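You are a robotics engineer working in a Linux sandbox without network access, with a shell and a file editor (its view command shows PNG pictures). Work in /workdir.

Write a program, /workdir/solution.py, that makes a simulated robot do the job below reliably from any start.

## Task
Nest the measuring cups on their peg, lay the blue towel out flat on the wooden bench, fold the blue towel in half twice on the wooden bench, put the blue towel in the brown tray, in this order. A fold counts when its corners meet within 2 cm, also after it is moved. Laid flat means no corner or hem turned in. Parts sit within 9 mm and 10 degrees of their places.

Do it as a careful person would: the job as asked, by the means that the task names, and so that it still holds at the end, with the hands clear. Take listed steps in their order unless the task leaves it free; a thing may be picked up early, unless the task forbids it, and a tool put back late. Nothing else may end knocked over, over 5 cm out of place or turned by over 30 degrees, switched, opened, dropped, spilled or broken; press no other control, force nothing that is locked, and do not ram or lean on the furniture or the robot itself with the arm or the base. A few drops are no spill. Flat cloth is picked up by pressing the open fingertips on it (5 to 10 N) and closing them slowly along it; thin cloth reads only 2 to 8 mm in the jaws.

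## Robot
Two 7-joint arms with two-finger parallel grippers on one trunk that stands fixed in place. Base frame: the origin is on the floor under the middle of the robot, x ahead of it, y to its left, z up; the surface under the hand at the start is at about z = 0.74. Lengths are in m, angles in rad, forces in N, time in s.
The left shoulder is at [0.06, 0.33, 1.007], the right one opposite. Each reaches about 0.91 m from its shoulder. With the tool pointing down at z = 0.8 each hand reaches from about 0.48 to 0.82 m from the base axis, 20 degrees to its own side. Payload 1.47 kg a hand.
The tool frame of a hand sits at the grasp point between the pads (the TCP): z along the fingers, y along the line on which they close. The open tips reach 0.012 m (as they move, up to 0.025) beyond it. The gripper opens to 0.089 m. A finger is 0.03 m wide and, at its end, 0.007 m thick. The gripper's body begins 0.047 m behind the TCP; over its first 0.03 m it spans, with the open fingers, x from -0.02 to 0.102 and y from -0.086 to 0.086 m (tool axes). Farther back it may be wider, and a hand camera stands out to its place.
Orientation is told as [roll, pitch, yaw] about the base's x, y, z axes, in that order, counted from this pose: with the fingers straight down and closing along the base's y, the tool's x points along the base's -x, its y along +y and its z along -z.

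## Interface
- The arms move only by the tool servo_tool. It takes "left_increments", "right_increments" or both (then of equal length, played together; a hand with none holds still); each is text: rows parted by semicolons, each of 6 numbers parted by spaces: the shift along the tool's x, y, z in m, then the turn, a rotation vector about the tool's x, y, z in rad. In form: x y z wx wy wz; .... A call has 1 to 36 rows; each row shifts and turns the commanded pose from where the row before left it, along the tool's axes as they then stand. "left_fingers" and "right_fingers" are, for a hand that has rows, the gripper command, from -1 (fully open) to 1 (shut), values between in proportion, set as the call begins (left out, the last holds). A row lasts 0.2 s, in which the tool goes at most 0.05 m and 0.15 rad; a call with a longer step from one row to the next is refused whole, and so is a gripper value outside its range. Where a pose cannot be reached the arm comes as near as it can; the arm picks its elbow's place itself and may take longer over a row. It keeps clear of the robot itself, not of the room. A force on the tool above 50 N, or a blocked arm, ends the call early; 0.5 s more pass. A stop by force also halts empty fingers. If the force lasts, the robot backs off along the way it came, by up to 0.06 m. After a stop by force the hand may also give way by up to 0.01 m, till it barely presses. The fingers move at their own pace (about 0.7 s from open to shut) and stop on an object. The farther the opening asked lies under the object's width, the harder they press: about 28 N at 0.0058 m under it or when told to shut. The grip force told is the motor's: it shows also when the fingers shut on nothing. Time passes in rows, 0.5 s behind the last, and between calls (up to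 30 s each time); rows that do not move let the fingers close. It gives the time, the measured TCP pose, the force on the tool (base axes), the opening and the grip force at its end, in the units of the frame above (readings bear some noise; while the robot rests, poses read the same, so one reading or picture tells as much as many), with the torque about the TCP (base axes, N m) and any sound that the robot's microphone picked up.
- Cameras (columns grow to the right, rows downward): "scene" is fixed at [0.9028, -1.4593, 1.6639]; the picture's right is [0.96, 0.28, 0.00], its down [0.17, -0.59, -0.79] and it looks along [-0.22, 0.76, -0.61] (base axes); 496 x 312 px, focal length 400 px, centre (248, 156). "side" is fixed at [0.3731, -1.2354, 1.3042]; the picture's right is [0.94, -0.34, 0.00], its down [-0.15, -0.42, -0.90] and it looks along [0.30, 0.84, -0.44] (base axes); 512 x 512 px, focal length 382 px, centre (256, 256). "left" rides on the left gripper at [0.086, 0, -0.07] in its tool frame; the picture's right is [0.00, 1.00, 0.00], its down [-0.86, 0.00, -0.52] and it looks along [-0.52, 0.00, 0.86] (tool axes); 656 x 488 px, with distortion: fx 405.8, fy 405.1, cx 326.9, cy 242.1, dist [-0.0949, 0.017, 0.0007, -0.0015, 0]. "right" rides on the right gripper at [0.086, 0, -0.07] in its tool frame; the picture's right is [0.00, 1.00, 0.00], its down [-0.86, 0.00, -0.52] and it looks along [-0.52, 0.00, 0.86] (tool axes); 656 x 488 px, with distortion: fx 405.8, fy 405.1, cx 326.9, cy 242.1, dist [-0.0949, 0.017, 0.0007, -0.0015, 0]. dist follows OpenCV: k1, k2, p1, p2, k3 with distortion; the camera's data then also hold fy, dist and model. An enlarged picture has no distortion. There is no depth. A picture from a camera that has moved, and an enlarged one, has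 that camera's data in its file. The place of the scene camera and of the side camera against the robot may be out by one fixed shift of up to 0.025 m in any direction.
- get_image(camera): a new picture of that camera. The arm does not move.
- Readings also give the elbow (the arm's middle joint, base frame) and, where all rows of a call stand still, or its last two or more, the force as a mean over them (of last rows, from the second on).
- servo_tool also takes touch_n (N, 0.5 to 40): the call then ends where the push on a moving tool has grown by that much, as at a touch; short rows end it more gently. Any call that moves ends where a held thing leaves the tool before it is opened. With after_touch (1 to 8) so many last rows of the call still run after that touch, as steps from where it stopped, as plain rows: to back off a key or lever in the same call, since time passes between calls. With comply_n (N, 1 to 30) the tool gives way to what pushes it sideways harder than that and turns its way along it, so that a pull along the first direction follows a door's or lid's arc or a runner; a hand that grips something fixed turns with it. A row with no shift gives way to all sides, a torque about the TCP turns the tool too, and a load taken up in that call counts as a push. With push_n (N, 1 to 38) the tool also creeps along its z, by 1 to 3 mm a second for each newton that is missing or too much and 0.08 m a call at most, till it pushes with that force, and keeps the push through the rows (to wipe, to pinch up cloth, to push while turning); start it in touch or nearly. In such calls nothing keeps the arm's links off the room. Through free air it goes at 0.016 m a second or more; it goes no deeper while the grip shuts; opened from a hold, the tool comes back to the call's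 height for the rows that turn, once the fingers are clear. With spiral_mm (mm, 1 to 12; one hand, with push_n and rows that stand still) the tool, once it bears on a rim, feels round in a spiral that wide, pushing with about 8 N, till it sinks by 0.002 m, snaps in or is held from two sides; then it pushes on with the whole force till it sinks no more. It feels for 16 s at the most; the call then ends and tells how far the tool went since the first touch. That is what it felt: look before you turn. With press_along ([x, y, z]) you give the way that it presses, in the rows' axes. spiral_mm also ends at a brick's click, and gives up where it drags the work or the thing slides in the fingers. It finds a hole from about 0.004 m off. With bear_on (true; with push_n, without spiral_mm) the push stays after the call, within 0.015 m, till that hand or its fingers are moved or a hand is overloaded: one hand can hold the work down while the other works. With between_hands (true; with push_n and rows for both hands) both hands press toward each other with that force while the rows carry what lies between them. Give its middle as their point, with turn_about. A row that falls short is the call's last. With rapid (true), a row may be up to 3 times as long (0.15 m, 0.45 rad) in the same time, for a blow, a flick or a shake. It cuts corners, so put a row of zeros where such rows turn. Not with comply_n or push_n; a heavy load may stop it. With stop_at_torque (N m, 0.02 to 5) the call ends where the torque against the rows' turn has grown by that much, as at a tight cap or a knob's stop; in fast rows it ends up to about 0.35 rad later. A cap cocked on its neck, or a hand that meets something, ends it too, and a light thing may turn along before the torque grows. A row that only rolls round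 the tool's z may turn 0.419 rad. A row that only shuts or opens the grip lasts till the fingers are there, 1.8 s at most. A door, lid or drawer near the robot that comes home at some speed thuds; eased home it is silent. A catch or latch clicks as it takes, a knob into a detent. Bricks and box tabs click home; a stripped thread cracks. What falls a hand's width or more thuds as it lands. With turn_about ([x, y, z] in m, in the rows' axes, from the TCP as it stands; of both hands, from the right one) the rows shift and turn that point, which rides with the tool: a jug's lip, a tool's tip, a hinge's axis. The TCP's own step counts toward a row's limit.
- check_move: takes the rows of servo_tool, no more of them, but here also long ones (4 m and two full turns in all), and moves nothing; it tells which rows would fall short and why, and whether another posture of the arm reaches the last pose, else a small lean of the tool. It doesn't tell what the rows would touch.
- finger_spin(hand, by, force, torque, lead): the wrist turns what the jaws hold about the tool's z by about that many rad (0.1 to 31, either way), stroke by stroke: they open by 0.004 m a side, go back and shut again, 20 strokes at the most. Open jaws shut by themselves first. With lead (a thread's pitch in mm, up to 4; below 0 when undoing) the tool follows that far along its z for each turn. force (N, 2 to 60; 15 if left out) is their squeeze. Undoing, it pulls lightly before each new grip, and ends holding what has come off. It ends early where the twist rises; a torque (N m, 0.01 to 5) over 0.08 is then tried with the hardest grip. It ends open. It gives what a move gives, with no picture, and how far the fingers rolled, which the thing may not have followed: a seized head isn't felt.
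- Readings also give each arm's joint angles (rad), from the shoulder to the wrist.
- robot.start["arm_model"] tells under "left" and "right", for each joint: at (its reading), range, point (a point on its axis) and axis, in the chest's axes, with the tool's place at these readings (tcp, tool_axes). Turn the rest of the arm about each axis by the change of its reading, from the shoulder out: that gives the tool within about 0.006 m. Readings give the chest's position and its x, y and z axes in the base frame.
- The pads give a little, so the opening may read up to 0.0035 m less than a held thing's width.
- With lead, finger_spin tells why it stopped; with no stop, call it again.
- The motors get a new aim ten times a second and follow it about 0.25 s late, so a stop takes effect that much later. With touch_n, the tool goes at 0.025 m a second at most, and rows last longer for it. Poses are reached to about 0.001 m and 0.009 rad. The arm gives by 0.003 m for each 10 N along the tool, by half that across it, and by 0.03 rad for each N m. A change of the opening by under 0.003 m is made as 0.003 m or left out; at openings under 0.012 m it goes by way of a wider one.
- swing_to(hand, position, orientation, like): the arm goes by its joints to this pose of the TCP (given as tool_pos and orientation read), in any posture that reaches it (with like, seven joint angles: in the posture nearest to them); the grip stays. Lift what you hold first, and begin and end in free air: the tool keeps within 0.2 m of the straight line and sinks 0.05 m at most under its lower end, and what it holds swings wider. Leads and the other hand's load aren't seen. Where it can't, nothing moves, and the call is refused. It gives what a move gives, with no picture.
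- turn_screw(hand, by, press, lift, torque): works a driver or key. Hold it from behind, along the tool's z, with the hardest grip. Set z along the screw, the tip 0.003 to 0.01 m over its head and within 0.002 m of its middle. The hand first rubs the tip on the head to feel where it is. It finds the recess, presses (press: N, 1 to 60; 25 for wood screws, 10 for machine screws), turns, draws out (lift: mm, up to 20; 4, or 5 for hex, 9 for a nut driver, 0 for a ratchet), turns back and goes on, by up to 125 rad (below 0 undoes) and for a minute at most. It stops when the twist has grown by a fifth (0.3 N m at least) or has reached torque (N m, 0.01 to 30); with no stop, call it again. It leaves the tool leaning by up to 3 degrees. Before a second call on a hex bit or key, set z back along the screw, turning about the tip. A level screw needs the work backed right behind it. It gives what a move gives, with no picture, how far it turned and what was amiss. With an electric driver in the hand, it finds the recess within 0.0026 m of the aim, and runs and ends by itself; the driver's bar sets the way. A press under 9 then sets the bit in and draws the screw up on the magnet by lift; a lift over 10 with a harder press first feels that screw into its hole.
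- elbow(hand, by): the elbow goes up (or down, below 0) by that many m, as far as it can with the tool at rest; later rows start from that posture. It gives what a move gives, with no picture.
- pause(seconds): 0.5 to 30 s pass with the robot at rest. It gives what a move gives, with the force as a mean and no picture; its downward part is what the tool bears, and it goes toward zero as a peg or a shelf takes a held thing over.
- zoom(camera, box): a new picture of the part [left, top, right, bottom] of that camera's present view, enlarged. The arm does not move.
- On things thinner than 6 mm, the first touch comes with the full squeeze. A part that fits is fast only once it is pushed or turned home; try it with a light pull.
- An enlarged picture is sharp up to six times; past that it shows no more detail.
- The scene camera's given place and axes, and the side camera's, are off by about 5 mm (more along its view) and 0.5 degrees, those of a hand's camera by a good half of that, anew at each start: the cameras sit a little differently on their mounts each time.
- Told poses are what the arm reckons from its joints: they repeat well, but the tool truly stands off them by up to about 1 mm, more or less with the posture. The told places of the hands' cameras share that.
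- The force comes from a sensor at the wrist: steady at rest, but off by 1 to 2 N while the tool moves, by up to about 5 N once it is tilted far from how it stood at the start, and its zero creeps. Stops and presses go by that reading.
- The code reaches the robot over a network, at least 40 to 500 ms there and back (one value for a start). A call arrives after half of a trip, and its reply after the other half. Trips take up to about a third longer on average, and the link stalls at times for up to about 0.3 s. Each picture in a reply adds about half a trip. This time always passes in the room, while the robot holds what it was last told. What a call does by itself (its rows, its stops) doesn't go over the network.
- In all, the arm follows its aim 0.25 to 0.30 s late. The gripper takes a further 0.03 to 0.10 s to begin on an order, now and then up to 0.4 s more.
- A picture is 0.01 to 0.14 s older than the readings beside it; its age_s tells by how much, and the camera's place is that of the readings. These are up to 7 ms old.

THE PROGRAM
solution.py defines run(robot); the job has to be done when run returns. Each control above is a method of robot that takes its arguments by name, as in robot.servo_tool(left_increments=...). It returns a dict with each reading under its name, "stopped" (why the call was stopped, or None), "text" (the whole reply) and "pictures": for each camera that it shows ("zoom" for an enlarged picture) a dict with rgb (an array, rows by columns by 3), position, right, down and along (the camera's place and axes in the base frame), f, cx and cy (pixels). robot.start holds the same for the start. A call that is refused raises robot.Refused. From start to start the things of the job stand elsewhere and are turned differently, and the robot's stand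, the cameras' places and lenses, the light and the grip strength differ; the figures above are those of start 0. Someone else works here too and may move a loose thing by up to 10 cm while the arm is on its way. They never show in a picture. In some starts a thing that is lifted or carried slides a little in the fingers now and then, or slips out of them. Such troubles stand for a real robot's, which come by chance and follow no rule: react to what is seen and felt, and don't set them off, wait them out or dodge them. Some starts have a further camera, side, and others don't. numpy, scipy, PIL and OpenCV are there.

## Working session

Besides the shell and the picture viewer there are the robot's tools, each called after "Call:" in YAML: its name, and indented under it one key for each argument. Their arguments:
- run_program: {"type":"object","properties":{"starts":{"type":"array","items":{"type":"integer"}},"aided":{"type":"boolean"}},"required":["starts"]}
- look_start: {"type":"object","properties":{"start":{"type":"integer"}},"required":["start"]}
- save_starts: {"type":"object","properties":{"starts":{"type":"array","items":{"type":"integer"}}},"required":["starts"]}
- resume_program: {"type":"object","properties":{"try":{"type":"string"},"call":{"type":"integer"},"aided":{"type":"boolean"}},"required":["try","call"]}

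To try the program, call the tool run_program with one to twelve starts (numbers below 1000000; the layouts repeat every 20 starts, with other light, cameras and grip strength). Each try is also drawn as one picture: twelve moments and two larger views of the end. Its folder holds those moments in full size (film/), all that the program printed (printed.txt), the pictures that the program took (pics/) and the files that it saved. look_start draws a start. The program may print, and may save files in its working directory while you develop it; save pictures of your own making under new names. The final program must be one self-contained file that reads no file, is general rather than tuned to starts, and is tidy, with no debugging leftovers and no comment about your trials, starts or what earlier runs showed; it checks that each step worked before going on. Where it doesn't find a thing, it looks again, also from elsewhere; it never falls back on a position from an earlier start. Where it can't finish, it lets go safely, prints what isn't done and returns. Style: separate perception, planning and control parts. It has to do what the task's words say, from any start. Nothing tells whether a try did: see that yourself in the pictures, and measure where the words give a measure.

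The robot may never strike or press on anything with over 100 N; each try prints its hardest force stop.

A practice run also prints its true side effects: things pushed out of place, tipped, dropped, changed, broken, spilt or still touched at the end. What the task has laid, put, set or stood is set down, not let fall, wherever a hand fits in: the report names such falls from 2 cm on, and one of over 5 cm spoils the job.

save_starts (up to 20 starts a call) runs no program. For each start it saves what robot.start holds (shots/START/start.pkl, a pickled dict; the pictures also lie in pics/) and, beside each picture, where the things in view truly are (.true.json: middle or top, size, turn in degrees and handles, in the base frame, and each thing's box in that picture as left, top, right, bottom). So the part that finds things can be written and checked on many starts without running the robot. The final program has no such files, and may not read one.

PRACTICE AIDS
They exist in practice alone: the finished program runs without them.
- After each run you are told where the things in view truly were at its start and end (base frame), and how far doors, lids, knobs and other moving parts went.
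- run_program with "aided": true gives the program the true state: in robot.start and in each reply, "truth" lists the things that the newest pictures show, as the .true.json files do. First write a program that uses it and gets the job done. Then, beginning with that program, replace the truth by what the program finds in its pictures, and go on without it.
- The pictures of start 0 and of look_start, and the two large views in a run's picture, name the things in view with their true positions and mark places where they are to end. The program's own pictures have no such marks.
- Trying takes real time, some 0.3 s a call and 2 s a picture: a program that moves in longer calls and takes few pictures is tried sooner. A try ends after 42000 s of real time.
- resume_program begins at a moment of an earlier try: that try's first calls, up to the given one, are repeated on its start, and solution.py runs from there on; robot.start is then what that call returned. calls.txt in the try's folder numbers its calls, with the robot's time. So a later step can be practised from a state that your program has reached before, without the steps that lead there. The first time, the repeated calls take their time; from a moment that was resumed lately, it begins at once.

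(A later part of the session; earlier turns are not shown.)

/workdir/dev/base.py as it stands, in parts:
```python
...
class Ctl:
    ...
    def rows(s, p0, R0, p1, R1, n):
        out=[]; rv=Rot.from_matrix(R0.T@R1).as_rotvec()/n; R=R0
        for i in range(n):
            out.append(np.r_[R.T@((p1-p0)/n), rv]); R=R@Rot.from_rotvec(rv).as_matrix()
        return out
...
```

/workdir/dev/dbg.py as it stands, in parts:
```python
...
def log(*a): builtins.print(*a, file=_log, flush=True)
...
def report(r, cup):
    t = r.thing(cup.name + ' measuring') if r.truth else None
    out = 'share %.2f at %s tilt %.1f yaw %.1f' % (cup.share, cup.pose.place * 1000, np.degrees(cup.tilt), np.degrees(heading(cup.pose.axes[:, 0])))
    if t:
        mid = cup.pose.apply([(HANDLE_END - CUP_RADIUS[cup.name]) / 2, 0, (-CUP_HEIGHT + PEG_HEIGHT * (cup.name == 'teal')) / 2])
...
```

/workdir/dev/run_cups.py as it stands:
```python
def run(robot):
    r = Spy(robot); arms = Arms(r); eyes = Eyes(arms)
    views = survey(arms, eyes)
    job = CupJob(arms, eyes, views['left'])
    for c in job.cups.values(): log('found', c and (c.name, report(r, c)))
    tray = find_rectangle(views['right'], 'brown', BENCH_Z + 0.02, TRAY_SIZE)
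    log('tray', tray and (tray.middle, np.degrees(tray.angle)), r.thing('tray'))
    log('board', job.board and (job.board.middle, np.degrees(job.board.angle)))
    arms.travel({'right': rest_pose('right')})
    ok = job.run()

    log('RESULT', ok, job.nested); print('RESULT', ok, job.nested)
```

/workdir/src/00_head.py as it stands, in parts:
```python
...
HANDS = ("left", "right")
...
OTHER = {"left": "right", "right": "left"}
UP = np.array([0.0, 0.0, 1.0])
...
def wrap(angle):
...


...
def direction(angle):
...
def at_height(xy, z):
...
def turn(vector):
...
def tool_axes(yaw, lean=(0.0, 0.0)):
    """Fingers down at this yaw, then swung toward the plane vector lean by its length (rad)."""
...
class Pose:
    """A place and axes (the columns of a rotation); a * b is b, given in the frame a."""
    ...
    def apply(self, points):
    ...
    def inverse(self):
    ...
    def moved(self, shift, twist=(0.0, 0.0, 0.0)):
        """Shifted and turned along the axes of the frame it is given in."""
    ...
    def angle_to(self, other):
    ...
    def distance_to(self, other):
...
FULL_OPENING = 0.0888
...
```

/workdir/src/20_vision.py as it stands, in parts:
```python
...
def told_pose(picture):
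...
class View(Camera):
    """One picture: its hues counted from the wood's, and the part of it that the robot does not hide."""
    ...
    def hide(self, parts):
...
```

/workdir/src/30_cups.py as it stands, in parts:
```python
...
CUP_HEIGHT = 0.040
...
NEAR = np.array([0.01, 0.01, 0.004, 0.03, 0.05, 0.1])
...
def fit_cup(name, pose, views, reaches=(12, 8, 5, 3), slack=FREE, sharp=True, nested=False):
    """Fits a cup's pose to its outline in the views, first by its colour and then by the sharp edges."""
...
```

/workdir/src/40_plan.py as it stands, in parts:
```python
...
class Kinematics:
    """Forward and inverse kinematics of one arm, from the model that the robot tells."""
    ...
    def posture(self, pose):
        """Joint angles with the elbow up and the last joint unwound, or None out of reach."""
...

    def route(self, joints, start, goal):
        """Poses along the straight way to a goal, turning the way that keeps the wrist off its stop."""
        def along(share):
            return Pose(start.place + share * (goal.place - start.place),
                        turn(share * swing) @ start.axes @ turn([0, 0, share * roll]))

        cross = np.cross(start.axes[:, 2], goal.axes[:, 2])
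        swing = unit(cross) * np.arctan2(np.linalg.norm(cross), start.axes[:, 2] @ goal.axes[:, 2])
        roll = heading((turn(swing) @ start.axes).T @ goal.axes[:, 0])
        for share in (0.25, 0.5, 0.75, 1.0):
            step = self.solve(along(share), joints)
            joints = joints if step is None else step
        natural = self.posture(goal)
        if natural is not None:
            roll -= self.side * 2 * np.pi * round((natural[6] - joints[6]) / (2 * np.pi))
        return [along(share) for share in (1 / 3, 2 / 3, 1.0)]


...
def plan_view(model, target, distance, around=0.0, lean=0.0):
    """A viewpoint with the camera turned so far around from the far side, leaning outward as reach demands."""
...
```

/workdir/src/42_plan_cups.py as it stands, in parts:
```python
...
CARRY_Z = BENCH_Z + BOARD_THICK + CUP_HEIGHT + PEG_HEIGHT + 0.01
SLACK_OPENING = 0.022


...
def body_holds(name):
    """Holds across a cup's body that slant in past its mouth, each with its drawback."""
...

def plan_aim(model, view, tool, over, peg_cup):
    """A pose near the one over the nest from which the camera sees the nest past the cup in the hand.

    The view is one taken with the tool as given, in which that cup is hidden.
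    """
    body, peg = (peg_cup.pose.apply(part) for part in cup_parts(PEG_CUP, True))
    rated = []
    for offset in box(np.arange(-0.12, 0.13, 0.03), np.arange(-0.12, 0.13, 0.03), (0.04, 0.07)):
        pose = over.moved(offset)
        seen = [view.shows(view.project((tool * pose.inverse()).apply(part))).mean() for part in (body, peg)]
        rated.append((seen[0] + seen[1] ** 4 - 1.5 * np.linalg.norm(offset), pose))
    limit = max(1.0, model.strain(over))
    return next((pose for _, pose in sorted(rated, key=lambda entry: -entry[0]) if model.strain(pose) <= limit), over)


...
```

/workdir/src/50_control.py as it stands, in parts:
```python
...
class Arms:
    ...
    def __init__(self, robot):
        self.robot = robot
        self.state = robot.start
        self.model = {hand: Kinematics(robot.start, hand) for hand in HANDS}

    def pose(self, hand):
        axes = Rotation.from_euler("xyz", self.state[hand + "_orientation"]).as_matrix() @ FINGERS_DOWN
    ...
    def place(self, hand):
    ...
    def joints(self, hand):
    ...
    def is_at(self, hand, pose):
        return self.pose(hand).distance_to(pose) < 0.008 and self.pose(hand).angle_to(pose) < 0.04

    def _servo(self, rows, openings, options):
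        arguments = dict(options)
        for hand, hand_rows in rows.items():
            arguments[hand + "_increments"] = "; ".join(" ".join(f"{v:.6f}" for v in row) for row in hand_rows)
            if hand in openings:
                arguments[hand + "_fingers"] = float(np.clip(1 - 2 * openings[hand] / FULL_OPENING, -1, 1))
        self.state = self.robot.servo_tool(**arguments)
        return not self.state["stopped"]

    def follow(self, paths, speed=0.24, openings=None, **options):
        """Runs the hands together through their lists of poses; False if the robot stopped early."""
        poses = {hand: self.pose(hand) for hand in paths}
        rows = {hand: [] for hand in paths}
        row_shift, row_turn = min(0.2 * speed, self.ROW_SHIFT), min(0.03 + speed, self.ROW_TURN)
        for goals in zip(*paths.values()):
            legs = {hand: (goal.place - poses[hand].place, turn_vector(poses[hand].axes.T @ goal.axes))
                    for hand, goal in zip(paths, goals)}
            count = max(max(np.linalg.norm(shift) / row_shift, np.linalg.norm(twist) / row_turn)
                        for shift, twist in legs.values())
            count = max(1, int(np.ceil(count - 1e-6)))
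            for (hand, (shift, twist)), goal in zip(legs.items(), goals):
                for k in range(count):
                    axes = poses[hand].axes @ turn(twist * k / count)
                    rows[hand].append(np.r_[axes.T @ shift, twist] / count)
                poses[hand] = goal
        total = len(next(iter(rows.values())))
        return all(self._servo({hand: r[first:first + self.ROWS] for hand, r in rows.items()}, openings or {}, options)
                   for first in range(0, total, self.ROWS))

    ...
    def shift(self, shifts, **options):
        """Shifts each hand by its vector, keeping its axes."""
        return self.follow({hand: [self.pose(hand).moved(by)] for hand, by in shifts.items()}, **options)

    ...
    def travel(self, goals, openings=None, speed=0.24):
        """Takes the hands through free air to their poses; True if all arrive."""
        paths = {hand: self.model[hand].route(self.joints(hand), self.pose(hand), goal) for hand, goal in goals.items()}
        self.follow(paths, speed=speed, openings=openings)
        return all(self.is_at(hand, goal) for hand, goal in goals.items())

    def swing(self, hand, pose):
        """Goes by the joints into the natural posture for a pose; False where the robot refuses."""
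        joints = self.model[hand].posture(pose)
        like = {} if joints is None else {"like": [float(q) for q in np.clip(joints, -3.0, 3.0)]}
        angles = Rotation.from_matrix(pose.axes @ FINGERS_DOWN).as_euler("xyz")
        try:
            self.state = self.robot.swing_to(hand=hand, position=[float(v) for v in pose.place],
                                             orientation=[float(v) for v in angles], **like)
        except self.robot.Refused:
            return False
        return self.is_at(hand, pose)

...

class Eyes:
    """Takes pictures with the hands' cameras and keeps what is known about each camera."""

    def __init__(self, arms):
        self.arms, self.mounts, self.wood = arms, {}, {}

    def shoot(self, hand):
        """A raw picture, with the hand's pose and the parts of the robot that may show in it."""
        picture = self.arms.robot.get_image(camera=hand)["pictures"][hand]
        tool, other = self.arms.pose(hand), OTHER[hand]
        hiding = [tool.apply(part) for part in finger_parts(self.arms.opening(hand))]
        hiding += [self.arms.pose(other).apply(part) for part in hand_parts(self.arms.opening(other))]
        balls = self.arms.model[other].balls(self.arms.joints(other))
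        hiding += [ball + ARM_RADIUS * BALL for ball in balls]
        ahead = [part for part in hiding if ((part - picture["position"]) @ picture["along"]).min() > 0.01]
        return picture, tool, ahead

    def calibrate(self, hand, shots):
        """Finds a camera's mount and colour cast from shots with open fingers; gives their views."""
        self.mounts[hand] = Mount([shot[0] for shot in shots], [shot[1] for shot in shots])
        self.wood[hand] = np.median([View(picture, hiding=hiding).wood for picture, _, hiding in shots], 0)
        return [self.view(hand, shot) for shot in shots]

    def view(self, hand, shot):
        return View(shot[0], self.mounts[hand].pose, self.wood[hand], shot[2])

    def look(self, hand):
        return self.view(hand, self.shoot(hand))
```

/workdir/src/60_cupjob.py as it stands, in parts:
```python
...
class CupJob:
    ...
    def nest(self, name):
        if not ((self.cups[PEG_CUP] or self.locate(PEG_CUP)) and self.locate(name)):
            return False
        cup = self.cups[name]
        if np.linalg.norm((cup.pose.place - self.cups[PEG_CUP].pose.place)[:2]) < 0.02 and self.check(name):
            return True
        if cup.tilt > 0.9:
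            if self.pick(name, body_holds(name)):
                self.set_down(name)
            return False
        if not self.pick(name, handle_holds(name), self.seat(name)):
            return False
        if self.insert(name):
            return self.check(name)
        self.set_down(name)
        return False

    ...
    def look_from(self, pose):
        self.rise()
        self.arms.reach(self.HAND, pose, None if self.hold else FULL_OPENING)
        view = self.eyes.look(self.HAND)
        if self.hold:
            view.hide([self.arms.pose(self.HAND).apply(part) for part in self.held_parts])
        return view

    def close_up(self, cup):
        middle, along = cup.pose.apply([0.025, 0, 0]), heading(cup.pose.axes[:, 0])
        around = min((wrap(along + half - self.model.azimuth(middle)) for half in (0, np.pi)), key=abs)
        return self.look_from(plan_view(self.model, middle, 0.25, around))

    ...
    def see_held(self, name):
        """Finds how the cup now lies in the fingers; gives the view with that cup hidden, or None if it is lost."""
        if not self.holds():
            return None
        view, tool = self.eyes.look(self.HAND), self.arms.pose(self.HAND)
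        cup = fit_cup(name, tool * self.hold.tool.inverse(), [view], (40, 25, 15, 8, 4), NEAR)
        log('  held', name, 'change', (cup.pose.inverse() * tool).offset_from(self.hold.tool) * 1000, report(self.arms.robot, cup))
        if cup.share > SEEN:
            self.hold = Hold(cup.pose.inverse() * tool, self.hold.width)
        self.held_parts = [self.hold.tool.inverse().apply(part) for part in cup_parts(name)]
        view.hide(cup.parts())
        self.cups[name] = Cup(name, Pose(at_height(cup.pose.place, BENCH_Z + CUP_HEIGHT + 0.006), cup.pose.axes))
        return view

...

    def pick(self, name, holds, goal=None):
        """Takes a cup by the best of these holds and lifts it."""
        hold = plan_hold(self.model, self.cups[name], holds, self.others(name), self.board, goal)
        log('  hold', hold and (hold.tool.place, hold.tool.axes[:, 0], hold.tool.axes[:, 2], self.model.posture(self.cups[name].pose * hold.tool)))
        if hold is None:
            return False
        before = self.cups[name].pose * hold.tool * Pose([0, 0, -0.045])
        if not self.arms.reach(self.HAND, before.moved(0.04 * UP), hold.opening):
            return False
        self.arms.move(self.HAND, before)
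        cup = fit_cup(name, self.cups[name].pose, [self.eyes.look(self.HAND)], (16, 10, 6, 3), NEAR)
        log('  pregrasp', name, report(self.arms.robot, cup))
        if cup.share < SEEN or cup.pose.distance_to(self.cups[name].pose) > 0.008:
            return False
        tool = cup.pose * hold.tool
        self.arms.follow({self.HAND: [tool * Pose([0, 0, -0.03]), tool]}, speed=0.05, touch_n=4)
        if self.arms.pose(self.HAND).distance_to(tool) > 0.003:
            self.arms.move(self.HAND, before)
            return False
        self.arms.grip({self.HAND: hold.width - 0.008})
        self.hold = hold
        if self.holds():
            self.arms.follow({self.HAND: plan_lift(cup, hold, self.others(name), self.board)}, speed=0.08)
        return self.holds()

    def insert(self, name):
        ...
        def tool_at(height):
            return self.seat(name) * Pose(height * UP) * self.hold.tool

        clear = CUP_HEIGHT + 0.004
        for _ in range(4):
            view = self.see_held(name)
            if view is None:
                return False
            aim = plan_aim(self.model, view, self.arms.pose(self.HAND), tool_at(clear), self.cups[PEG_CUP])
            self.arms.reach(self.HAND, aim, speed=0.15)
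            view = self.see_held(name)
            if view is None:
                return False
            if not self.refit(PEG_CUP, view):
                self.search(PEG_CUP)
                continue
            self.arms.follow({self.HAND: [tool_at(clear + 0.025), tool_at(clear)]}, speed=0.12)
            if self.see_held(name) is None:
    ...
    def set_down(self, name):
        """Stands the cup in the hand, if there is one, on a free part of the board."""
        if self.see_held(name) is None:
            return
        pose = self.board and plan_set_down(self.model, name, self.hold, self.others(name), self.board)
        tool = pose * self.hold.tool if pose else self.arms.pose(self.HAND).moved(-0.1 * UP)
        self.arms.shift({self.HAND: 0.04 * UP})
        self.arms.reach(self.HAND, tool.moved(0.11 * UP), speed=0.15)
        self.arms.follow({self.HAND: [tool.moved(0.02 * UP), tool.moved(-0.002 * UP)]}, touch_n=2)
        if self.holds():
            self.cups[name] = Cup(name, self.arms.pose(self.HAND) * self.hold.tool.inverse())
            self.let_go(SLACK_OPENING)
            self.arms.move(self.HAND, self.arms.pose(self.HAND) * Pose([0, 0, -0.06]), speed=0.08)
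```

```bash
cd /workdir; python3 - <<'EOF'
p='src/40_plan.py'; s=open(p).read()
a=s.index("        for share in (0.25, 0.5, 0.75, 1.0):"); b=s.index("        return [along(share) for share in (1 / 3")
s=s[:a]+'''        wrist = joints[6]
        for natural in filter(lambda found: found is not None, (self.posture(along(share)) for share in np.linspace(0, 1, 5))):
            wrist += wrap(natural[6] - wrist)
        roll -= self.side * (wrap(wrist) - wrist)
'''+s[b:]
s=s.replace('''    def route(self''','''    def is_twisted(self, joints):
        """Whether the arm has wound itself far from its natural posture."""
        return abs(joints[2]) > 1.2 and abs(joints[1]) > 0.25 or abs(joints[0]) > 2.2

    def route(self''')
open(p,'w').write(s)

p='src/50_control.py'; s=open(p).read()
s=s.replace('''        self.model = {hand: Kinematics(robot.start, hand) for hand in HANDS}
''','''        self.model = {hand: Kinematics(robot.start, hand) for hand in HANDS}
        self.aim = {hand: self.pose(hand) for hand in HANDS}
''')
s=s.replace('''        self.state = self.robot.servo_tool(**arguments)
        return not self.state["stopped"]
''','''        self.state = self.robot.servo_tool(**arguments)
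        for hand, hand_rows in rows.items():
            for row in hand_rows:
                self.aim[hand] = self.aim[hand] * Pose(row[:3], turn(row[3:]))
            diverted = self.state["stopped"] or "push_n" in options or hand + " hand out of reach" in self.state["text"]
            if diverted or not self.is_at(hand, self.aim[hand]):
                self.aim[hand] = self.pose(hand)
        return not self.state["stopped"]
''')
s=s.replace("self.pose(hand).distance_to(pose) < 0.008 and self.pose(hand).angle_to(pose) < 0.04","self.pose(hand).distance_to(pose) < 0.006 and self.pose(hand).angle_to(pose) < 0.035")
s=s.replace("poses = {hand: self.pose(hand) for hand in paths}","poses = {hand: self.aim[hand] for hand in paths}")
s=s.replace("{hand: [self.pose(hand).moved(by)] for","{hand: [self.aim[hand].moved(by)] for")
s=s.replace("self.joints(hand), self.pose(hand), goal)","self.joints(hand), self.aim[hand], goal)")
a=s.index("    def swing(self"); b=s.index("class Eyes")
s=s[:a]+'''    def untwist(self, hand):
        """Lifts an empty hand well clear and lets the arm swing back into its natural posture."""
        model = self.model[hand]
        azimuth = model.azimuth(self.place(hand))
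        pose = Pose(at_height(model.shoulder[:2] + 0.45 * direction(azimuth), 1.05), tool_axes(azimuth + np.pi))
        self.shift({hand: max(0.97 - self.place(hand)[2], 0.0) * UP})
        try:
            self.state = self.robot.swing_to(hand=hand, position=pose.place.tolist(), like=model.posture(pose).tolist(),
                                             orientation=[0.0, 0.0, float(wrap(azimuth + np.pi))])
        except self.robot.Refused:
            return
        self.aim[hand] = self.pose(hand)

    def reach(self, goals, openings=None):
        """Takes empty hands through free air to their poses, untwisting an arm where that is needed."""
        for again in (False, True):
            for hand, goal in goals.items():
                if not self.is_at(hand, goal) and (again or self.model[hand].is_twisted(self.joints(hand))):
                    self.untwist(hand)
            if self.travel(goals, openings):
                return True
        return False


'''+s[b:]
s=s.replace('''        tool, other = self.arms.pose(hand), OTHER[hand]
''','''        tool, other = told_pose(picture) * self.tool_in_camera[hand], OTHER[hand]
''')
s=s.replace('''        self.arms, self.mounts, self.wood = arms, {}, {}
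''','''        self.arms, self.mounts, self.wood = arms, {}, {}
        self.tool_in_camera = {hand: told_pose(arms.state["pictures"][hand]).inverse() * arms.pose(hand) for hand in HANDS}
''')
s=s.replace('''        return View(shot[0], self.mounts[hand].pose, self.wood[hand], shot[2])
''','''        view = View(shot[0], self.mounts[hand].pose, self.wood[hand], shot[2])
        view.tool = shot[1]
        return view
''')
open(p,'w').write(s)

p='src/60_cupjob.py'; s=open(p).read()
s=s.replace('''        self.arms.reach(self.HAND, pose, None if self.hold else FULL_OPENING)
        view = self.eyes.look(self.HAND)
        if self.hold:
            view.hide([self.arms.pose(self.HAND).apply(part) for part in self.held_parts])
        return view
''','''        if self.hold:
            self.arms.travel({self.HAND: pose})
        else:
            self.arms.reach({self.HAND: pose}, {self.HAND: FULL_OPENING})
        view = self.eyes.look(self.HAND)
        view.hide([view.tool.apply(part) for part in self.held_parts if self.hold])
        return view
''')
s=s.replace('''        view, tool = self.eyes.look(self.HAND), self.arms.pose(self.HAND)
''','''        view = self.eyes.look(self.HAND)
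        tool = view.tool
''')
s=s.replace('''            if self.pick(name, body_holds(name)):
                self.set_down(name)
            return False
''','''            self.stand_up(name)
            return False
''')
s=s.replace('''    def pick(self, name, holds, goal=None):''','''    def stand_up(self, name):
        """Takes a cup that lies on its side across its body and sets it down upright."""
        middle = self.cups[name].pose.apply([0.02, 0, -CUP_HEIGHT / 2])
        views = [self.look_from(plan_view(self.model, middle, 0.28, around)) for around in (-1.6, 0.0, 1.6)]
        self.cups[name] = fit_cup(name, self.cups[name].pose, views, (16, 12, 8, 5, 3))
        log('  lying', report(self.arms.robot, self.cups[name]))
        if self.pick(name, body_holds(name)):
            self.set_down(name)

    def pick(self, name, holds, goal=None):''')
s=s.replace("self.arms.reach(self.HAND, before.moved(0.04 * UP), hold.opening)","self.arms.reach({self.HAND: before.moved(0.04 * UP)}, {self.HAND: hold.opening})")
s=s.replace('''        cup = fit_cup(name, self.cups[name].pose, [self.eyes.look(self.HAND)], (16, 10, 6, 3), NEAR)
''','''        cup = self.cups[name]
        if cup.tilt < LYING:
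            cup = fit_cup(name, cup.pose, [self.eyes.look(self.HAND)], (16, 10, 6, 3), NEAR)
''')
s=s.replace("cup.tilt > 0.9","cup.tilt > LYING")
s=s.replace("if self.arms.pose(self.HAND).distance_to(tool) > 0.003:","if self.arms.pose(self.HAND).distance_to(tool) > 0.004:")
s=s.replace("plan_aim(self.model, view, self.arms.pose(self.HAND), tool_at","plan_aim(self.model, view, tool_at")
s=s.replace("self.arms.reach(self.HAND, aim, speed=0.15)","self.arms.travel({self.HAND: aim}, speed=0.2)")
s=s.replace("self.arms.reach(self.HAND, tool.moved(0.11 * UP), speed=0.15)","self.arms.travel({self.HAND: tool.moved(0.11 * UP)}, speed=0.2)")
open(p,'w').write(s)
p='src/42_plan_cups.py'; s=open(p).read()
s=s.replace("def plan_aim(model, view, tool, over, peg_cup):","def plan_aim(model, view, over, peg_cup):").replace("The view is one taken with the tool as given, in which that cup is hidden.","The view is any in which that cup is hidden.").replace("(tool * pose.inverse())","(view.tool * pose.inverse())")
s=s.replace("SLACK_OPENING = 0.022","SLACK_OPENING = 0.022\nLYING = 0.9  # the tilt from which a cup has to be stood up first")
open(p,'w').write(s)
EOF
sed -i "s/print('RESULT', ok, job.nested)/print('RESULT', ok)/; s/log('RESULT', ok, job.nested)/log('RESULT', ok, list(job.nested))/" dev/run_cups.py
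./mk.sh src/00* src/20* src/30* src/35* src/40* src/42* src/50* src/60* src/90* dev/dbg.py dev/run_cups.py
cat > cupsum.sh <<'EOF'
#!/bin/bash
for d in $(ls -d /workdir/runs/$1_* | sort -t t -k3 -n); do f=$d/log.txt
echo "$(basename $d) $(grep -c '^#' $f) calls, holds $(grep -c '  hold ' $f) slips $(grep -c 'held thing left' $f) search $(grep -c '  search' $f) swing $(grep -c ' swing' $f) refused $(grep -c REFUSED $f) touch $(grep -c 'changed by as' $f) badcheck $(grep local $f | grep -c False) $(grep RESULT $f)"; done
EOF
chmod +x cupsum.sh
```

```text
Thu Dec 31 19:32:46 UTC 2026
```

Call:
run_program:
  starts: [4,6,7,8,9,10,11,12]
  aided: true

```text
start 4: the program ran to its end; ended at 191 s after 84 calls; force stops 0; side effects: none; picture: runs/013_start4/film.png
truly, at the start (base frame, m): teal measuring cup middle [0.352, 0.195, 0.784], turned -29.0 degrees; yellow measuring cup middle [0.383, 0.382, 0.772], turned 137.0 degrees; pink measuring cup middle [0.511, 0.243, 0.772], turned 173.0 degrees; orange measuring cup middle [0.641, 0.104, 0.757], turned 31.0 degrees; white measuring cup middle [0.627, 0.388, 0.772], turned 152.0 degrees; blue towel middle [0.422, -0.187, 0.761], its own corners [[0.538, -0.233, 0.743], [0.421, -0.116, 0.759], [0.437, -0.127, 0.774], [0.382, -0.307, 0.761]], 26% lying open; wooden bench top [0.615, -0.11, 0.74], turned -90.0 degrees; linen tray top [0.398, -0.419, 0.746], turned -80.0 degrees; cup board middle [0.466, 0.288, 0.746], turned -97.0 degrees; brown tray middle [0.398, -0.419, 0.757], turned -80.0 degrees
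truly, at the end (base frame, m): teal measuring cup middle [0.352, 0.195, 0.784], turned -29.0 degrees; yellow measuring cup middle [0.349, 0.191, 0.777], turned -29.0 degrees; pink measuring cup middle [0.347, 0.188, 0.782], turned -29.0 degrees; orange measuring cup middle [0.641, 0.104, 0.757], turned 31.0 degrees; white measuring cup middle [0.627, 0.388, 0.772], turned 152.0 degrees; blue towel middle [0.422, -0.187, 0.761], its own corners [[0.538, -0.233, 0.743], [0.421, -0.116, 0.759], [0.437, -0.127, 0.774], [0.382, -0.307, 0.761]], 26% lying open; wooden bench top [0.615, -0.11, 0.74], turned -90.0 degrees; linen tray top [0.398, -0.419, 0.746], turned -80.0 degrees; cup board middle [0.466, 0.288, 0.746], turned -97.0 degrees; brown tray middle [0.398, -0.419, 0.757], turned -80.0 degrees
RESULT False

start 6: the program ran to its end; ended at 140 s after 86 calls; force stops 0; side effects: none; picture: runs/013_start6/film.png
truly, at the start (base frame, m): teal measuring cup middle [0.335, 0.226, 0.784], turned -100.0 degrees; yellow measuring cup middle [0.357, 0.465, 0.764], turned 147.0 degrees; pink measuring cup middle [0.498, 0.286, 0.772], turned -178.0 degrees; orange measuring cup middle [0.682, 0.187, 0.757], turned 66.0 degrees; white measuring cup middle [0.595, 0.387, 0.772], turned -168.0 degrees; blue towel middle [0.435, -0.12, 0.762], its own corners [[0.552, -0.184, 0.741], [0.424, -0.073, 0.741], [0.46, -0.072, 0.774], [0.405, -0.251, 0.742]], 26% lying open; wooden bench top [0.615, -0.06, 0.74], turned -90.0 degrees; linen tray top [0.428, -0.435, 0.746], turned -88.0 degrees; cup board middle [0.447, 0.323, 0.746], turned -88.0 degrees
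truly, at the end (base frame, m): teal measuring cup middle [0.335, 0.226, 0.784], turned -100.0 degrees; yellow measuring cup middle [0.331, 0.225, 0.777], turned -101.0 degrees; pink measuring cup middle [0.327, 0.227, 0.782], turned -102.0 degrees; orange measuring cup middle [0.325, 0.228, 0.787], turned -101.0 degrees; white measuring cup middle [0.322, 0.228, 0.792], turned -101.0 degrees; blue towel middle [0.435, -0.12, 0.762], its own corners [[0.552, -0.184, 0.741], [0.424, -0.073, 0.741], [0.46, -0.072, 0.774], [0.405, -0.251, 0.742]], 26% lying open; wooden bench top [0.615, -0.06, 0.74], turned -90.0 degrees; linen tray top [0.428, -0.435, 0.746], turned -88.0 degrees; cup board middle [0.447, 0.323, 0.746], turned -88.0 degrees; brown tray middle [0.428, -0.435, 0.757], turned -88.0 degrees
RESULT True

start 7: the program ran to its end; ended at 215 s after 114 calls; force stops 0; side effects: none; picture: runs/013_start7/film.png
truly, at the start (base frame, m): teal measuring cup middle [0.349, 0.186, 0.784], turned -88.0 degrees; yellow measuring cup middle [0.309, 0.345, 0.772], turned 79.0 degrees; pink measuring cup middle [0.495, 0.211, 0.772], turned -178.0 degrees; orange measuring cup middle [0.645, 0.115, 0.765], turned -14.0 degrees; white measuring cup middle [0.565, 0.345, 0.772], turned 81.0 degrees; blue towel middle [0.412, -0.042, 0.763], its own corners [[0.502, -0.13, 0.741], [0.436, 0.02, 0.756], [0.459, 0.0, 0.789], [0.355, -0.161, 0.741]], 24% lying open; wooden bench top [0.615, -0.11, 0.74], turned -90.0 degrees; linen tray top [0.434, -0.468, 0.746], turned -91.0 degrees; cup board middle [0.443, 0.248, 0.746], turned -88.0 degrees
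truly, at the end (base frame, m): teal measuring cup middle [0.349, 0.186, 0.784], turned -88.0 degrees; yellow measuring cup middle [0.345, 0.186, 0.777], turned -88.0 degrees; pink measuring cup middle [0.341, 0.187, 0.782], turned -88.0 degrees; orange measuring cup middle [0.645, 0.115, 0.765], turned -14.0 degrees; white measuring cup middle [0.565, 0.345, 0.772], turned 81.0 degrees; blue towel middle [0.412, -0.042, 0.763], its own corners [[0.502, -0.13, 0.741], [0.436, 0.02, 0.756], [0.459, 0.0, 0.789], [0.355, -0.161, 0.741]], 24% lying open; wooden bench top [0.615, -0.11, 0.74], turned -90.0 degrees; linen tray top [0.434, -0.468, 0.746], turned -91.0 degrees; cup board middle [0.443, 0.248, 0.746], turned -88.0 degrees; brown tray middle [0.434, -0.468, 0.757], turned -91.0 degrees
RESULT False

start 8: the program ran to its end; ended at 129 s after 86 calls; force stops 0; side effects: none; picture: runs/013_start8/film.png
truly, at the start (base frame, m): teal measuring cup middle [0.386, 0.244, 0.784], turned -91.0 degrees; yellow measuring cup middle [0.339, 0.402, 0.772], turned 115.0 degrees; pink measuring cup middle [0.518, 0.217, 0.772], turned 180.0 degrees; orange measuring cup middle [0.74, 0.286, 0.76], turned 86.0 degrees; white measuring cup middle [0.579, 0.368, 0.772], turned 114.0 degrees; blue towel middle [0.522, -0.045, 0.761], its own corners [[0.639, -0.107, 0.741], [0.522, 0.0, 0.741], [0.564, 0.016, 0.757], [0.427, -0.172, 0.742]], 30% lying open; wooden bench top [0.665, -0.06, 0.74], turned -90.0 degrees; linen tray top [0.459, -0.446, 0.746], turned -95.0 degrees; cup board middle [0.483, 0.301, 0.746], turned -91.0 degrees
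truly, at the end (base frame, m): teal measuring cup middle [0.385, 0.244, 0.784], turned -91.0 degrees; yellow measuring cup middle [0.38, 0.243, 0.777], turned -91.0 degrees; pink measuring cup middle [0.378, 0.243, 0.782], turned -92.0 degrees; orange measuring cup middle [0.374, 0.242, 0.787], turned -92.0 degrees; white measuring cup middle [0.371, 0.241, 0.792], turned -92.0 degrees; blue towel middle [0.522, -0.045, 0.761], its own corners [[0.639, -0.107, 0.741], [0.522, 0.0, 0.741], [0.564, 0.016, 0.757], [0.427, -0.172, 0.742]], 30% lying open; wooden bench top [0.665, -0.06, 0.74], turned -90.0 degrees; linen tray top [0.459, -0.446, 0.746], turned -95.0 degrees; cup board middle [0.483, 0.301, 0.746], turned -91.0 degrees; brown tray middle [0.459, -0.446, 0.757], turned -95.0 degrees
RESULT True

start 9: the program ran to its end; ended at 177 s after 106 calls; force stops 0; side effects: none; picture: runs/013_start9/film.png
truly, at the start (base frame, m): teal measuring cup middle [0.313, 0.208, 0.784], turned -72.0 degrees; yellow measuring cup middle [0.353, 0.383, 0.772], turned -106.0 degrees; pink measuring cup middle [0.5, 0.227, 0.772], turned 177.0 degrees; orange measuring cup middle [0.645, 0.184, 0.772], turned 65.0 degrees; white measuring cup middle [0.531, 0.425, 0.759], turned -168.0 degrees; blue towel middle [0.495, -0.078, 0.762], its own corners [[0.562, -0.194, 0.741], [0.517, -0.029, 0.741], [0.559, -0.059, 0.788], [0.37, -0.167, 0.741]], 29% lying open; wooden bench top [0.615, -0.11, 0.74], turned -90.0 degrees; linen tray top [0.407, -0.401, 0.746], turned -79.0 degrees; cup board middle [0.452, 0.268, 0.746], turned -93.0 degrees
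truly, at the end (base frame, m): teal measuring cup middle [0.313, 0.209, 0.784], turned -73.0 degrees; yellow measuring cup middle [0.309, 0.207, 0.777], turned -73.0 degrees; pink measuring cup middle [0.305, 0.207, 0.782], turned -74.0 degrees; orange measuring cup middle [0.302, 0.204, 0.787], turned -73.0 degrees; white measuring cup middle [0.299, 0.205, 0.792], turned -74.0 degrees; blue towel middle [0.495, -0.078, 0.762], its own corners [[0.562, -0.194, 0.741], [0.517, -0.029, 0.741], [0.559, -0.059, 0.788], [0.37, -0.167, 0.741]], 29% lying open; wooden bench top [0.615, -0.11, 0.74], turned -90.0 degrees; linen tray top [0.407, -0.401, 0.746], turned -79.0 degrees; cup board middle [0.452, 0.268, 0.746], turned -93.0 degrees; brown tray middle [0.407, -0.401, 0.757], turned -79.0 degrees
RESULT True

start 10: the program ran to its end; ended at 210 s after 84 calls; force stops 0; side effects: none; picture: runs/013_start10/film.png
truly, at the start (base frame, m): teal measuring cup middle [0.348, 0.191, 0.784], turned 13.0 degrees; yellow measuring cup middle [0.253, 0.378, 0.772], turned -159.0 degrees; pink measuring cup middle [0.49, 0.241, 0.772], turned -178.0 degrees; orange measuring cup middle [0.651, 0.224, 0.762], turned 150.0 degrees; white measuring cup middle [0.445, 0.413, 0.772], turned 175.0 degrees; blue towel middle [0.452, -0.117, 0.761], its own corners [[0.57, -0.157, 0.741], [0.447, -0.048, 0.748], [0.479, -0.055, 0.776], [0.416, -0.251, 0.742]], 26% lying open; wooden bench top [0.615, -0.11, 0.74], turned -90.0 degrees; linen tray top [0.425, -0.451, 0.746], turned -79.0 degrees; cup board middle [0.439, 0.279, 0.746], turned -88.0 degrees; brown tray middle [0.425, -0.451, 0.757], turned -79.0 degrees
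truly, at the end (base frame, m): teal measuring cup middle [0.348, 0.19, 0.784], turned 13.0 degrees; yellow measuring cup middle [0.348, 0.186, 0.777], turned 13.0 degrees; pink measuring cup middle [0.349, 0.182, 0.782], turned 13.0 degrees; orange measuring cup middle [0.651, 0.224, 0.762], turned 150.0 degrees; white measuring cup middle [0.445, 0.413, 0.772], turned 175.0 degrees; blue towel middle [0.452, -0.117, 0.761], its own corners [[0.57, -0.157, 0.741], [0.447, -0.048, 0.748], [0.479, -0.055, 0.776], [0.416, -0.251, 0.742]], 26% lying open; wooden bench top [0.615, -0.11, 0.74], turned -90.0 degrees; linen tray top [0.425, -0.451, 0.746], turned -79.0 degrees; cup board middle [0.439, 0.279, 0.746], turned -88.0 degrees; brown tray middle [0.425, -0.451, 0.757], turned -79.0 degrees
RESULT False

start 11: the program ran to its end; ended at 253 s after 128 calls; force stops 0; side effects: none; picture: runs/013_start11/film.png
truly, at the start (base frame, m): teal measuring cup middle [0.38, 0.239, 0.784], turned -95.0 degrees; yellow measuring cup middle [0.357, 0.411, 0.772], turned 110.0 degrees; pink measuring cup middle [0.547, 0.182, 0.772], turned -36.0 degrees; orange measuring cup middle [0.685, 0.122, 0.756], turned 25.0 degrees; white measuring cup middle [0.564, 0.385, 0.772], turned 65.0 degrees; blue towel middle [0.438, -0.072, 0.76], its own corners [[0.534, -0.13, 0.765], [0.435, -0.024, 0.744], [0.473, -0.025, 0.756], [0.366, -0.194, 0.741]], 27% lying open; wooden bench top [0.665, -0.06, 0.74], turned -90.0 degrees; linen tray top [0.474, -0.368, 0.746], turned -69.0 degrees; cup board middle [0.482, 0.288, 0.746], turned -95.0 degrees
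truly, at the end (base frame, m): teal measuring cup middle [0.379, 0.24, 0.784], turned -95.0 degrees; yellow measuring cup middle [0.374, 0.24, 0.777], turned -95.0 degrees; pink measuring cup middle [0.371, 0.24, 0.782], turned -94.0 degrees; orange measuring cup middle [0.368, 0.241, 0.787], turned -94.0 degrees; white measuring cup middle [0.365, 0.242, 0.792], turned -95.0 degrees; blue towel middle [0.438, -0.072, 0.76], its own corners [[0.534, -0.13, 0.765], [0.435, -0.024, 0.744], [0.473, -0.025, 0.756], [0.366, -0.194, 0.741]], 27% lying open; wooden bench top [0.665, -0.06, 0.74], turned -90.0 degrees; linen tray top [0.474, -0.368, 0.746], turned -69.0 degrees; cup board middle [0.482, 0.288, 0.746], turned -95.0 degrees; brown tray middle [0.474, -0.368, 0.757], turned -69.0 degrees
RESULT True

start 12: the program ran to its end; ended at 162 s after 106 calls; force stops 0; side effects: none; picture: runs/013_start12/film.png
truly, at the start (base frame, m): teal measuring cup middle [0.353, 0.239, 0.784], turned -90.0 degrees; yellow measuring cup middle [0.31, 0.407, 0.772], turned -144.0 degrees; pink measuring cup middle [0.5, 0.259, 0.772], turned 180.0 degrees; orange measuring cup middle [0.694, 0.174, 0.76], turned 103.0 degrees; white measuring cup middle [0.497, 0.416, 0.772], turned -168.0 degrees; blue towel middle [0.445, -0.128, 0.759], its own corners [[0.539, -0.214, 0.741], [0.456, -0.071, 0.741], [0.518, -0.058, 0.756], [0.326, -0.212, 0.741]], 30% lying open; wooden bench top [0.615, -0.11, 0.74], turned -90.0 degrees; linen tray top [0.419, -0.491, 0.746], turned -83.0 degrees; cup board middle [0.45, 0.297, 0.746], turned -90.0 degrees
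truly, at the end (base frame, m): teal measuring cup middle [0.352, 0.238, 0.784], turned -89.0 degrees; yellow measuring cup middle [0.348, 0.238, 0.777], turned -89.0 degrees; pink measuring cup middle [0.345, 0.236, 0.782], turned -89.0 degrees; orange measuring cup middle [0.341, 0.234, 0.787], turned -91.0 degrees; white measuring cup middle [0.338, 0.237, 0.792], turned -91.0 degrees; blue towel middle [0.445, -0.128, 0.759], its own corners [[0.539, -0.214, 0.741], [0.456, -0.071, 0.741], [0.518, -0.058, 0.756], [0.326, -0.212, 0.741]], 30% lying open; wooden bench top [0.615, -0.11, 0.74], turned -90.0 degrees; linen tray top [0.419, -0.491, 0.746], turned -83.0 degrees; cup board middle [0.45, 0.297, 0.746], turned -90.0 degrees; brown tray middle [0.419, -0.491, 0.757], turned -83.0 degrees
RESULT True
```

```bash
cd /workdir; ./cupsum.sh 013
```

```text
013_start4 84 calls, holds 8 slips 0 search 0 swing 6 refused 0 touch 0 badcheck 0 RESULT False ['yellow', 'pink']
013_start6 86 calls, holds 4 slips 0 search 0 swing 1 refused 0 touch 0 badcheck 0 RESULT True ['yellow', 'pink', 'orange', 'white']
013_start7 114 calls, holds 10 slips 1 search 5 swing 6 refused 0 touch 0 badcheck 0 RESULT False ['yellow', 'pink']
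013_start8 86 calls, holds 4 slips 0 search 0 swing 1 refused 0 touch 0 badcheck 0 RESULT True ['yellow', 'pink', 'orange', 'white']
013_start9 106 calls, holds 5 slips 0 search 0 swing 1 refused 0 touch 1 badcheck 0 RESULT True ['yellow', 'pink', 'orange', 'white']
013_start10 84 calls, holds 8 slips 0 search 0 swing 6 refused 0 touch 0 badcheck 0 RESULT False ['yellow', 'pink']
013_start11 128 calls, holds 5 slips 0 search 0 swing 1 refused 0 touch 1 badcheck 0 RESULT True ['yellow', 'pink', 'orange', 'white']
013_start12 106 calls, holds 5 slips 0 search 0 swing 1 refused 0 touch 1 badcheck 2 RESULT True ['yellow', 'pink', 'orange', 'white']
```

```bash
cd /workdir; for s in 4 7 10; do tail -7 runs/013_start$s/log.txt | cut -c1-230| sed 's/F\[[^]]*\] op[0-9./]*//'; echo; done; grep -B8 -A10 'local.*False' runs/013_start12/log.txt | cut -c1-170 | sed 's/F\[[^]]*\] op[0-9./]*//' | head -50; grep -v '^#' runs/013_start11/log.txt | grep -n 'share 0.[0-5]\|hold' | cut -c1-150
```

```text
  refit orange share 0.97 at [623.084 125.956 786.612] tilt 19.0 yaw -57.2 | err [-1.1 -0.5 -0.6] yaw 1.8 truetilt 19
  hold (array([0.072, 0.   , 0.018]), array([-1.,  0.,  0.]), array([ 0.,  0., -1.]), array([ 0.528,  1.163, -0.062,  0.753, -0.181,  1.461,  2.664]))
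#81 t=182.2 w=3 servo[24] left_fin=0.06 l [0.663 0.053 0.869] [ 0.04  0.31 -1.2 ]  q[ 0.6  1.2 -0.3  0.4  0.   1.7  2.4]  
#82 t=183.1 w=1 servo[3]  l [0.66  0.054 0.879] [ 0.04  0.31 -1.21]  q[ 0.6  1.2 -0.3  0.4 -0.   1.7  2.4]  
#83 t=186.6 w=2 swing[]  l [0.469 0.142 1.05 ] [0.   0.   2.71]  q[ 0.4 -0.1 -0.   1.9  0.   1.3 -0. ]  
#84 t=190.8 w=3 servo[18] left_fin=0.06 l [0.659 0.052 0.868] [ 0.08  0.32 -1.08]  q[ 0.6  1.2 -0.2  0.4 -0.   1.7  2.5]  
RESULT False ['yellow', 'pink']

  refit orange share 0.99 at [659.114 148.888 785.359] tilt 16.4 yaw -104.7 | err [-0.1  1.5 -0.7] yaw -0.7 truetilt 17
  hold (array([0.072, 0.   , 0.018]), array([-1.,  0.,  0.]), array([ 0.,  0., -1.]), array([ 0.412,  1.1  , -0.002,  0.796, -0.006,  1.531,  1.733]))
#111 t=208.0 w=3 servo[24] left_fin=0.06 l [0.654 0.079 0.888] [-0.25 -0.03 -2.14]  q[ 0.4  1.1 -0.1  0.5  0.   1.8  1.4]  
#112 t=208.9 w=1 servo[2]  l [0.653 0.079 0.897] [-0.25 -0.03 -2.14]  q[ 0.4  1.2 -0.1  0.3  0.   1.9  1.4]  
#113 t=211.5 w=2 swing[]  l [0.475 0.155 1.05 ] [-0.    0.    2.74]  q[ 0.4 -0.1  0.   1.9  0.   1.3 -0. ]  
#114 t=215.3 w=3 servo[15] left_fin=0.06 l [0.647 0.075 0.89 ] [-0.27  0.03 -1.91]  q[ 0.4  1.2 -0.1  0.4  0.1  1.9  1.6]  
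RESULT False ['yellow', 'pink']

  refit orange share 0.86 at [642.206 191.994 786.709] tilt 21.4 yaw 63.5 | err [-0.3 -0.5 -0.5] yaw 3.5 truetilt 21
  hold (array([0.062, 0.   , 0.018]), array([-1.,  0.,  0.]), array([ 0.,  0., -1.]), array([ 0.107,  1.161,  0.016,  0.707,  0.04 ,  1.644, -1.952]))
#81 t=201.6 w=4 servo[24] left_fin=0.06 l [0.685 0.243 0.883] [0.32 0.04 1.55]  q[ 0.1  1.2  0.1  0.4 -0.   1.9 -1.5]  
#82 t=202.7 w=1 servo[2]  l [0.683 0.244 0.89 ] [0.32 0.04 1.55]  q[ 0.1  1.2  0.1  0.3 -0.   1.9 -1.5]  
#83 t=205.6 w=2 swing[]  l [0.505 0.269 1.05 ] [0.   0.01 3.  ]  q[ 0.2 -0.1 -0.   1.9 -0.   1.3  0. ]  
#84 t=209.4 w=3 servo[15] left_fin=0.06 l [0.676 0.25  0.886] [0.33 0.13 1.25]  q[ 0.1  1.2  0.1  0.4 -0.1  1.9 -1.8]  
RESULT False ['yellow', 'pink']

  held white change [-0.034 -0.126  0.133  7.478 -1.595  0.888] share 0.87 at [378.425 232.707 857.514] tilt 0.0 yaw 179.9 | err [ 0.5 -0.1  0.5] yaw -0.1 truetilt 0
#82 t=134.0 w=4 servo[8] touch_n=2.5 l [0.31  0.233 0.837] [0.01 0.   3.14]  q[-0.4 -0.7  0.9  2.9  0.7  0.9 -0.2] stopped in row 8 (left han
#83 t=135.1 w=1 servo[1] left_fin=0.28 l [0.31  0.233 0.837] [0.01 0.   3.14]  q[-0.4 -0.7  0.9  2.9  0.7  0.9 -0.2]  
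#84 t=136.3 w=1 servo[2]  l [0.31  0.233 0.866] [0.01 0.01 3.14]  q[-0.4 -0.8  0.8  2.8  0.7  1.  -0.2]  
#85 t=137.6 w=1 servo[3] left_fin=-1.0 l [0.359 0.238 0.954] [-0.   -0.   -3.12]  q[-0.6 -0.7  0.7  2.5  0.5  1.2 -0.1]  
#86 get_image left
  check share 0.70 at [378.385 238.266 793.353] tilt 0.2 yaw -179.3 | err [ 0.6 -0.   1.4] yaw -0.3 truetilt 0 
        share 0.92 at [378.342 231.862 814.717] tilt 4.2 yaw 179.6 | err [ 0.2 -0.4  1.5] yaw -0.4 truetilt 4 
        local [  0.181   6.4    21.364 -25.979 -66.024 -18.49 ] False False
#87 t=139.3 w=1 servo[3] left_fin=-1.0 l [0.359 0.235 0.975] [-0.    0.    3.13]  q[-0.6 -0.7  0.7  2.5  0.5  1.3 -0.1]  
#88 get_image left
  refit white share 0.91 at [378.748 231.856 814.014] tilt 8.8 yaw 179.7 | err [-0.8 -0.8  4.2] yaw -0.3 truetilt 4
#89 t=141.0 w=1 servo[3] left_fin=-1.0 l [0.359 0.238 0.953] [-0.   -0.   -3.12]  q[-0.6 -0.7  0.7  2.5  0.5  1.2 -0.1]  
#90 get_image left
  check share 0.70 at [378.714 238.172 793.228] tilt 0.2 yaw -179.1 | err [ 0.9 -0.2  1.3] yaw -0.1 truetilt 0 
        share 0.91 at [378.663 231.791 814.381] tilt 4.1 yaw 179.6 | err [ 0.5 -0.6  1.1] yaw -0.4 truetilt 4 
        local [  0.205   6.382  21.152 -21.153 -66.525 -22.192] False False
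  hold (array([0.07 , 0.   , 0.018]), array([-1.,  0.,  0.]), array([ 0.,  0., -1.]), array([ 0.337, -0.367,  0.002,  2.773,  0.061,  0.884,  0.292]))
#91 t=142.8 w=1 servo[3] left_fin=0.06 l [0.319 0.232 0.927] [-0.   -0.16  3.14]  q[-0.5 -0.7  0.8  2.6  0.5  1.3 -0.1]  
#92 t=143.9 w=1 servo[1]  l [0.319 0.232 0.887] [-0.   -0.16  3.14]  q[-0.5 -0.6  0.8  2.7  0.5  1.2 -0.1]  
#93 get_image left
  pregrasp white share 0.85 at [378.57  231.868 814.641] tilt 4.8 yaw 179.8 | err [ 0.2 -0.5  1.8] yaw -0.2 truetilt 4
#94 t=146.9 w=2 servo[6] touch_n=4 l [0.31  0.231 0.838] [-0.02 -0.08  3.14]  q[-0.5 -0.6  0.9  2.8  0.6  1.  -0.1]  
#95 t=148.6 w=2 servo[1] left_fin=0.73 l [0.31  0.232 0.838] [-0.02 -0.08  3.14]  q[-0.5 -0.6  0.9  2.8  0.6  1.  -0.1]  
#96 t=150.2 w=2 servo[4]  l [0.31  0.232 0.891] [-0.02 -0.08  3.14]  q[-0.5 -0.8  0.8  2.7  0.6  1.2 -0.1]  
#97 get_image left
  held white change [  0.709   0.228   1.681  -9.989 -12.282  -0.722] share 0.88 at [378.719 230.99  867.262] tilt 4.0 yaw 179.7 | err [-0.5 -0.5  1. ] yaw -0.3 truetilt 
9:  hold (array([0.071, 0.   , 0.018]), array([ 1., -0.,  0.]), array([ 0.,  0., -1.]), array([-0.278, -0.115, -0.   ,  2.688,  0.   ,  0.555,  0.074]
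19:  hold (array([0.067, 0.   , 0.018]), array([-1.,  0.,  0.]), array([ 0.,  0., -1.]), array([ 0.365,  0.321, -0.003,  2.12 , -0.011,  0.701,  1.317
29:  hold (array([0.057, 0.   , 0.019]), array([-0.98 ,  0.   , -0.199]), array([ 0.199,  0.   , -0.98 ]), array([ 0.392,  1.13 , -0.022,  0.792, -0.0
49:  hold (array([0.072, 0.   , 0.018]), array([-1.,  0.,  0.]), array([ 0.,  0., -1.]), array([ 0.22 ,  0.291, -0.001,  2.166, -0.003,  0.682, -0.039
59:  hold (array([0.07 , 0.   , 0.018]), array([-1.,  0.,  0.]), array([ 0.,  0., -1.]), array([-0.081,  0.41 ,  0.001,  1.981,  0.005,  0.744,  2.63 
```

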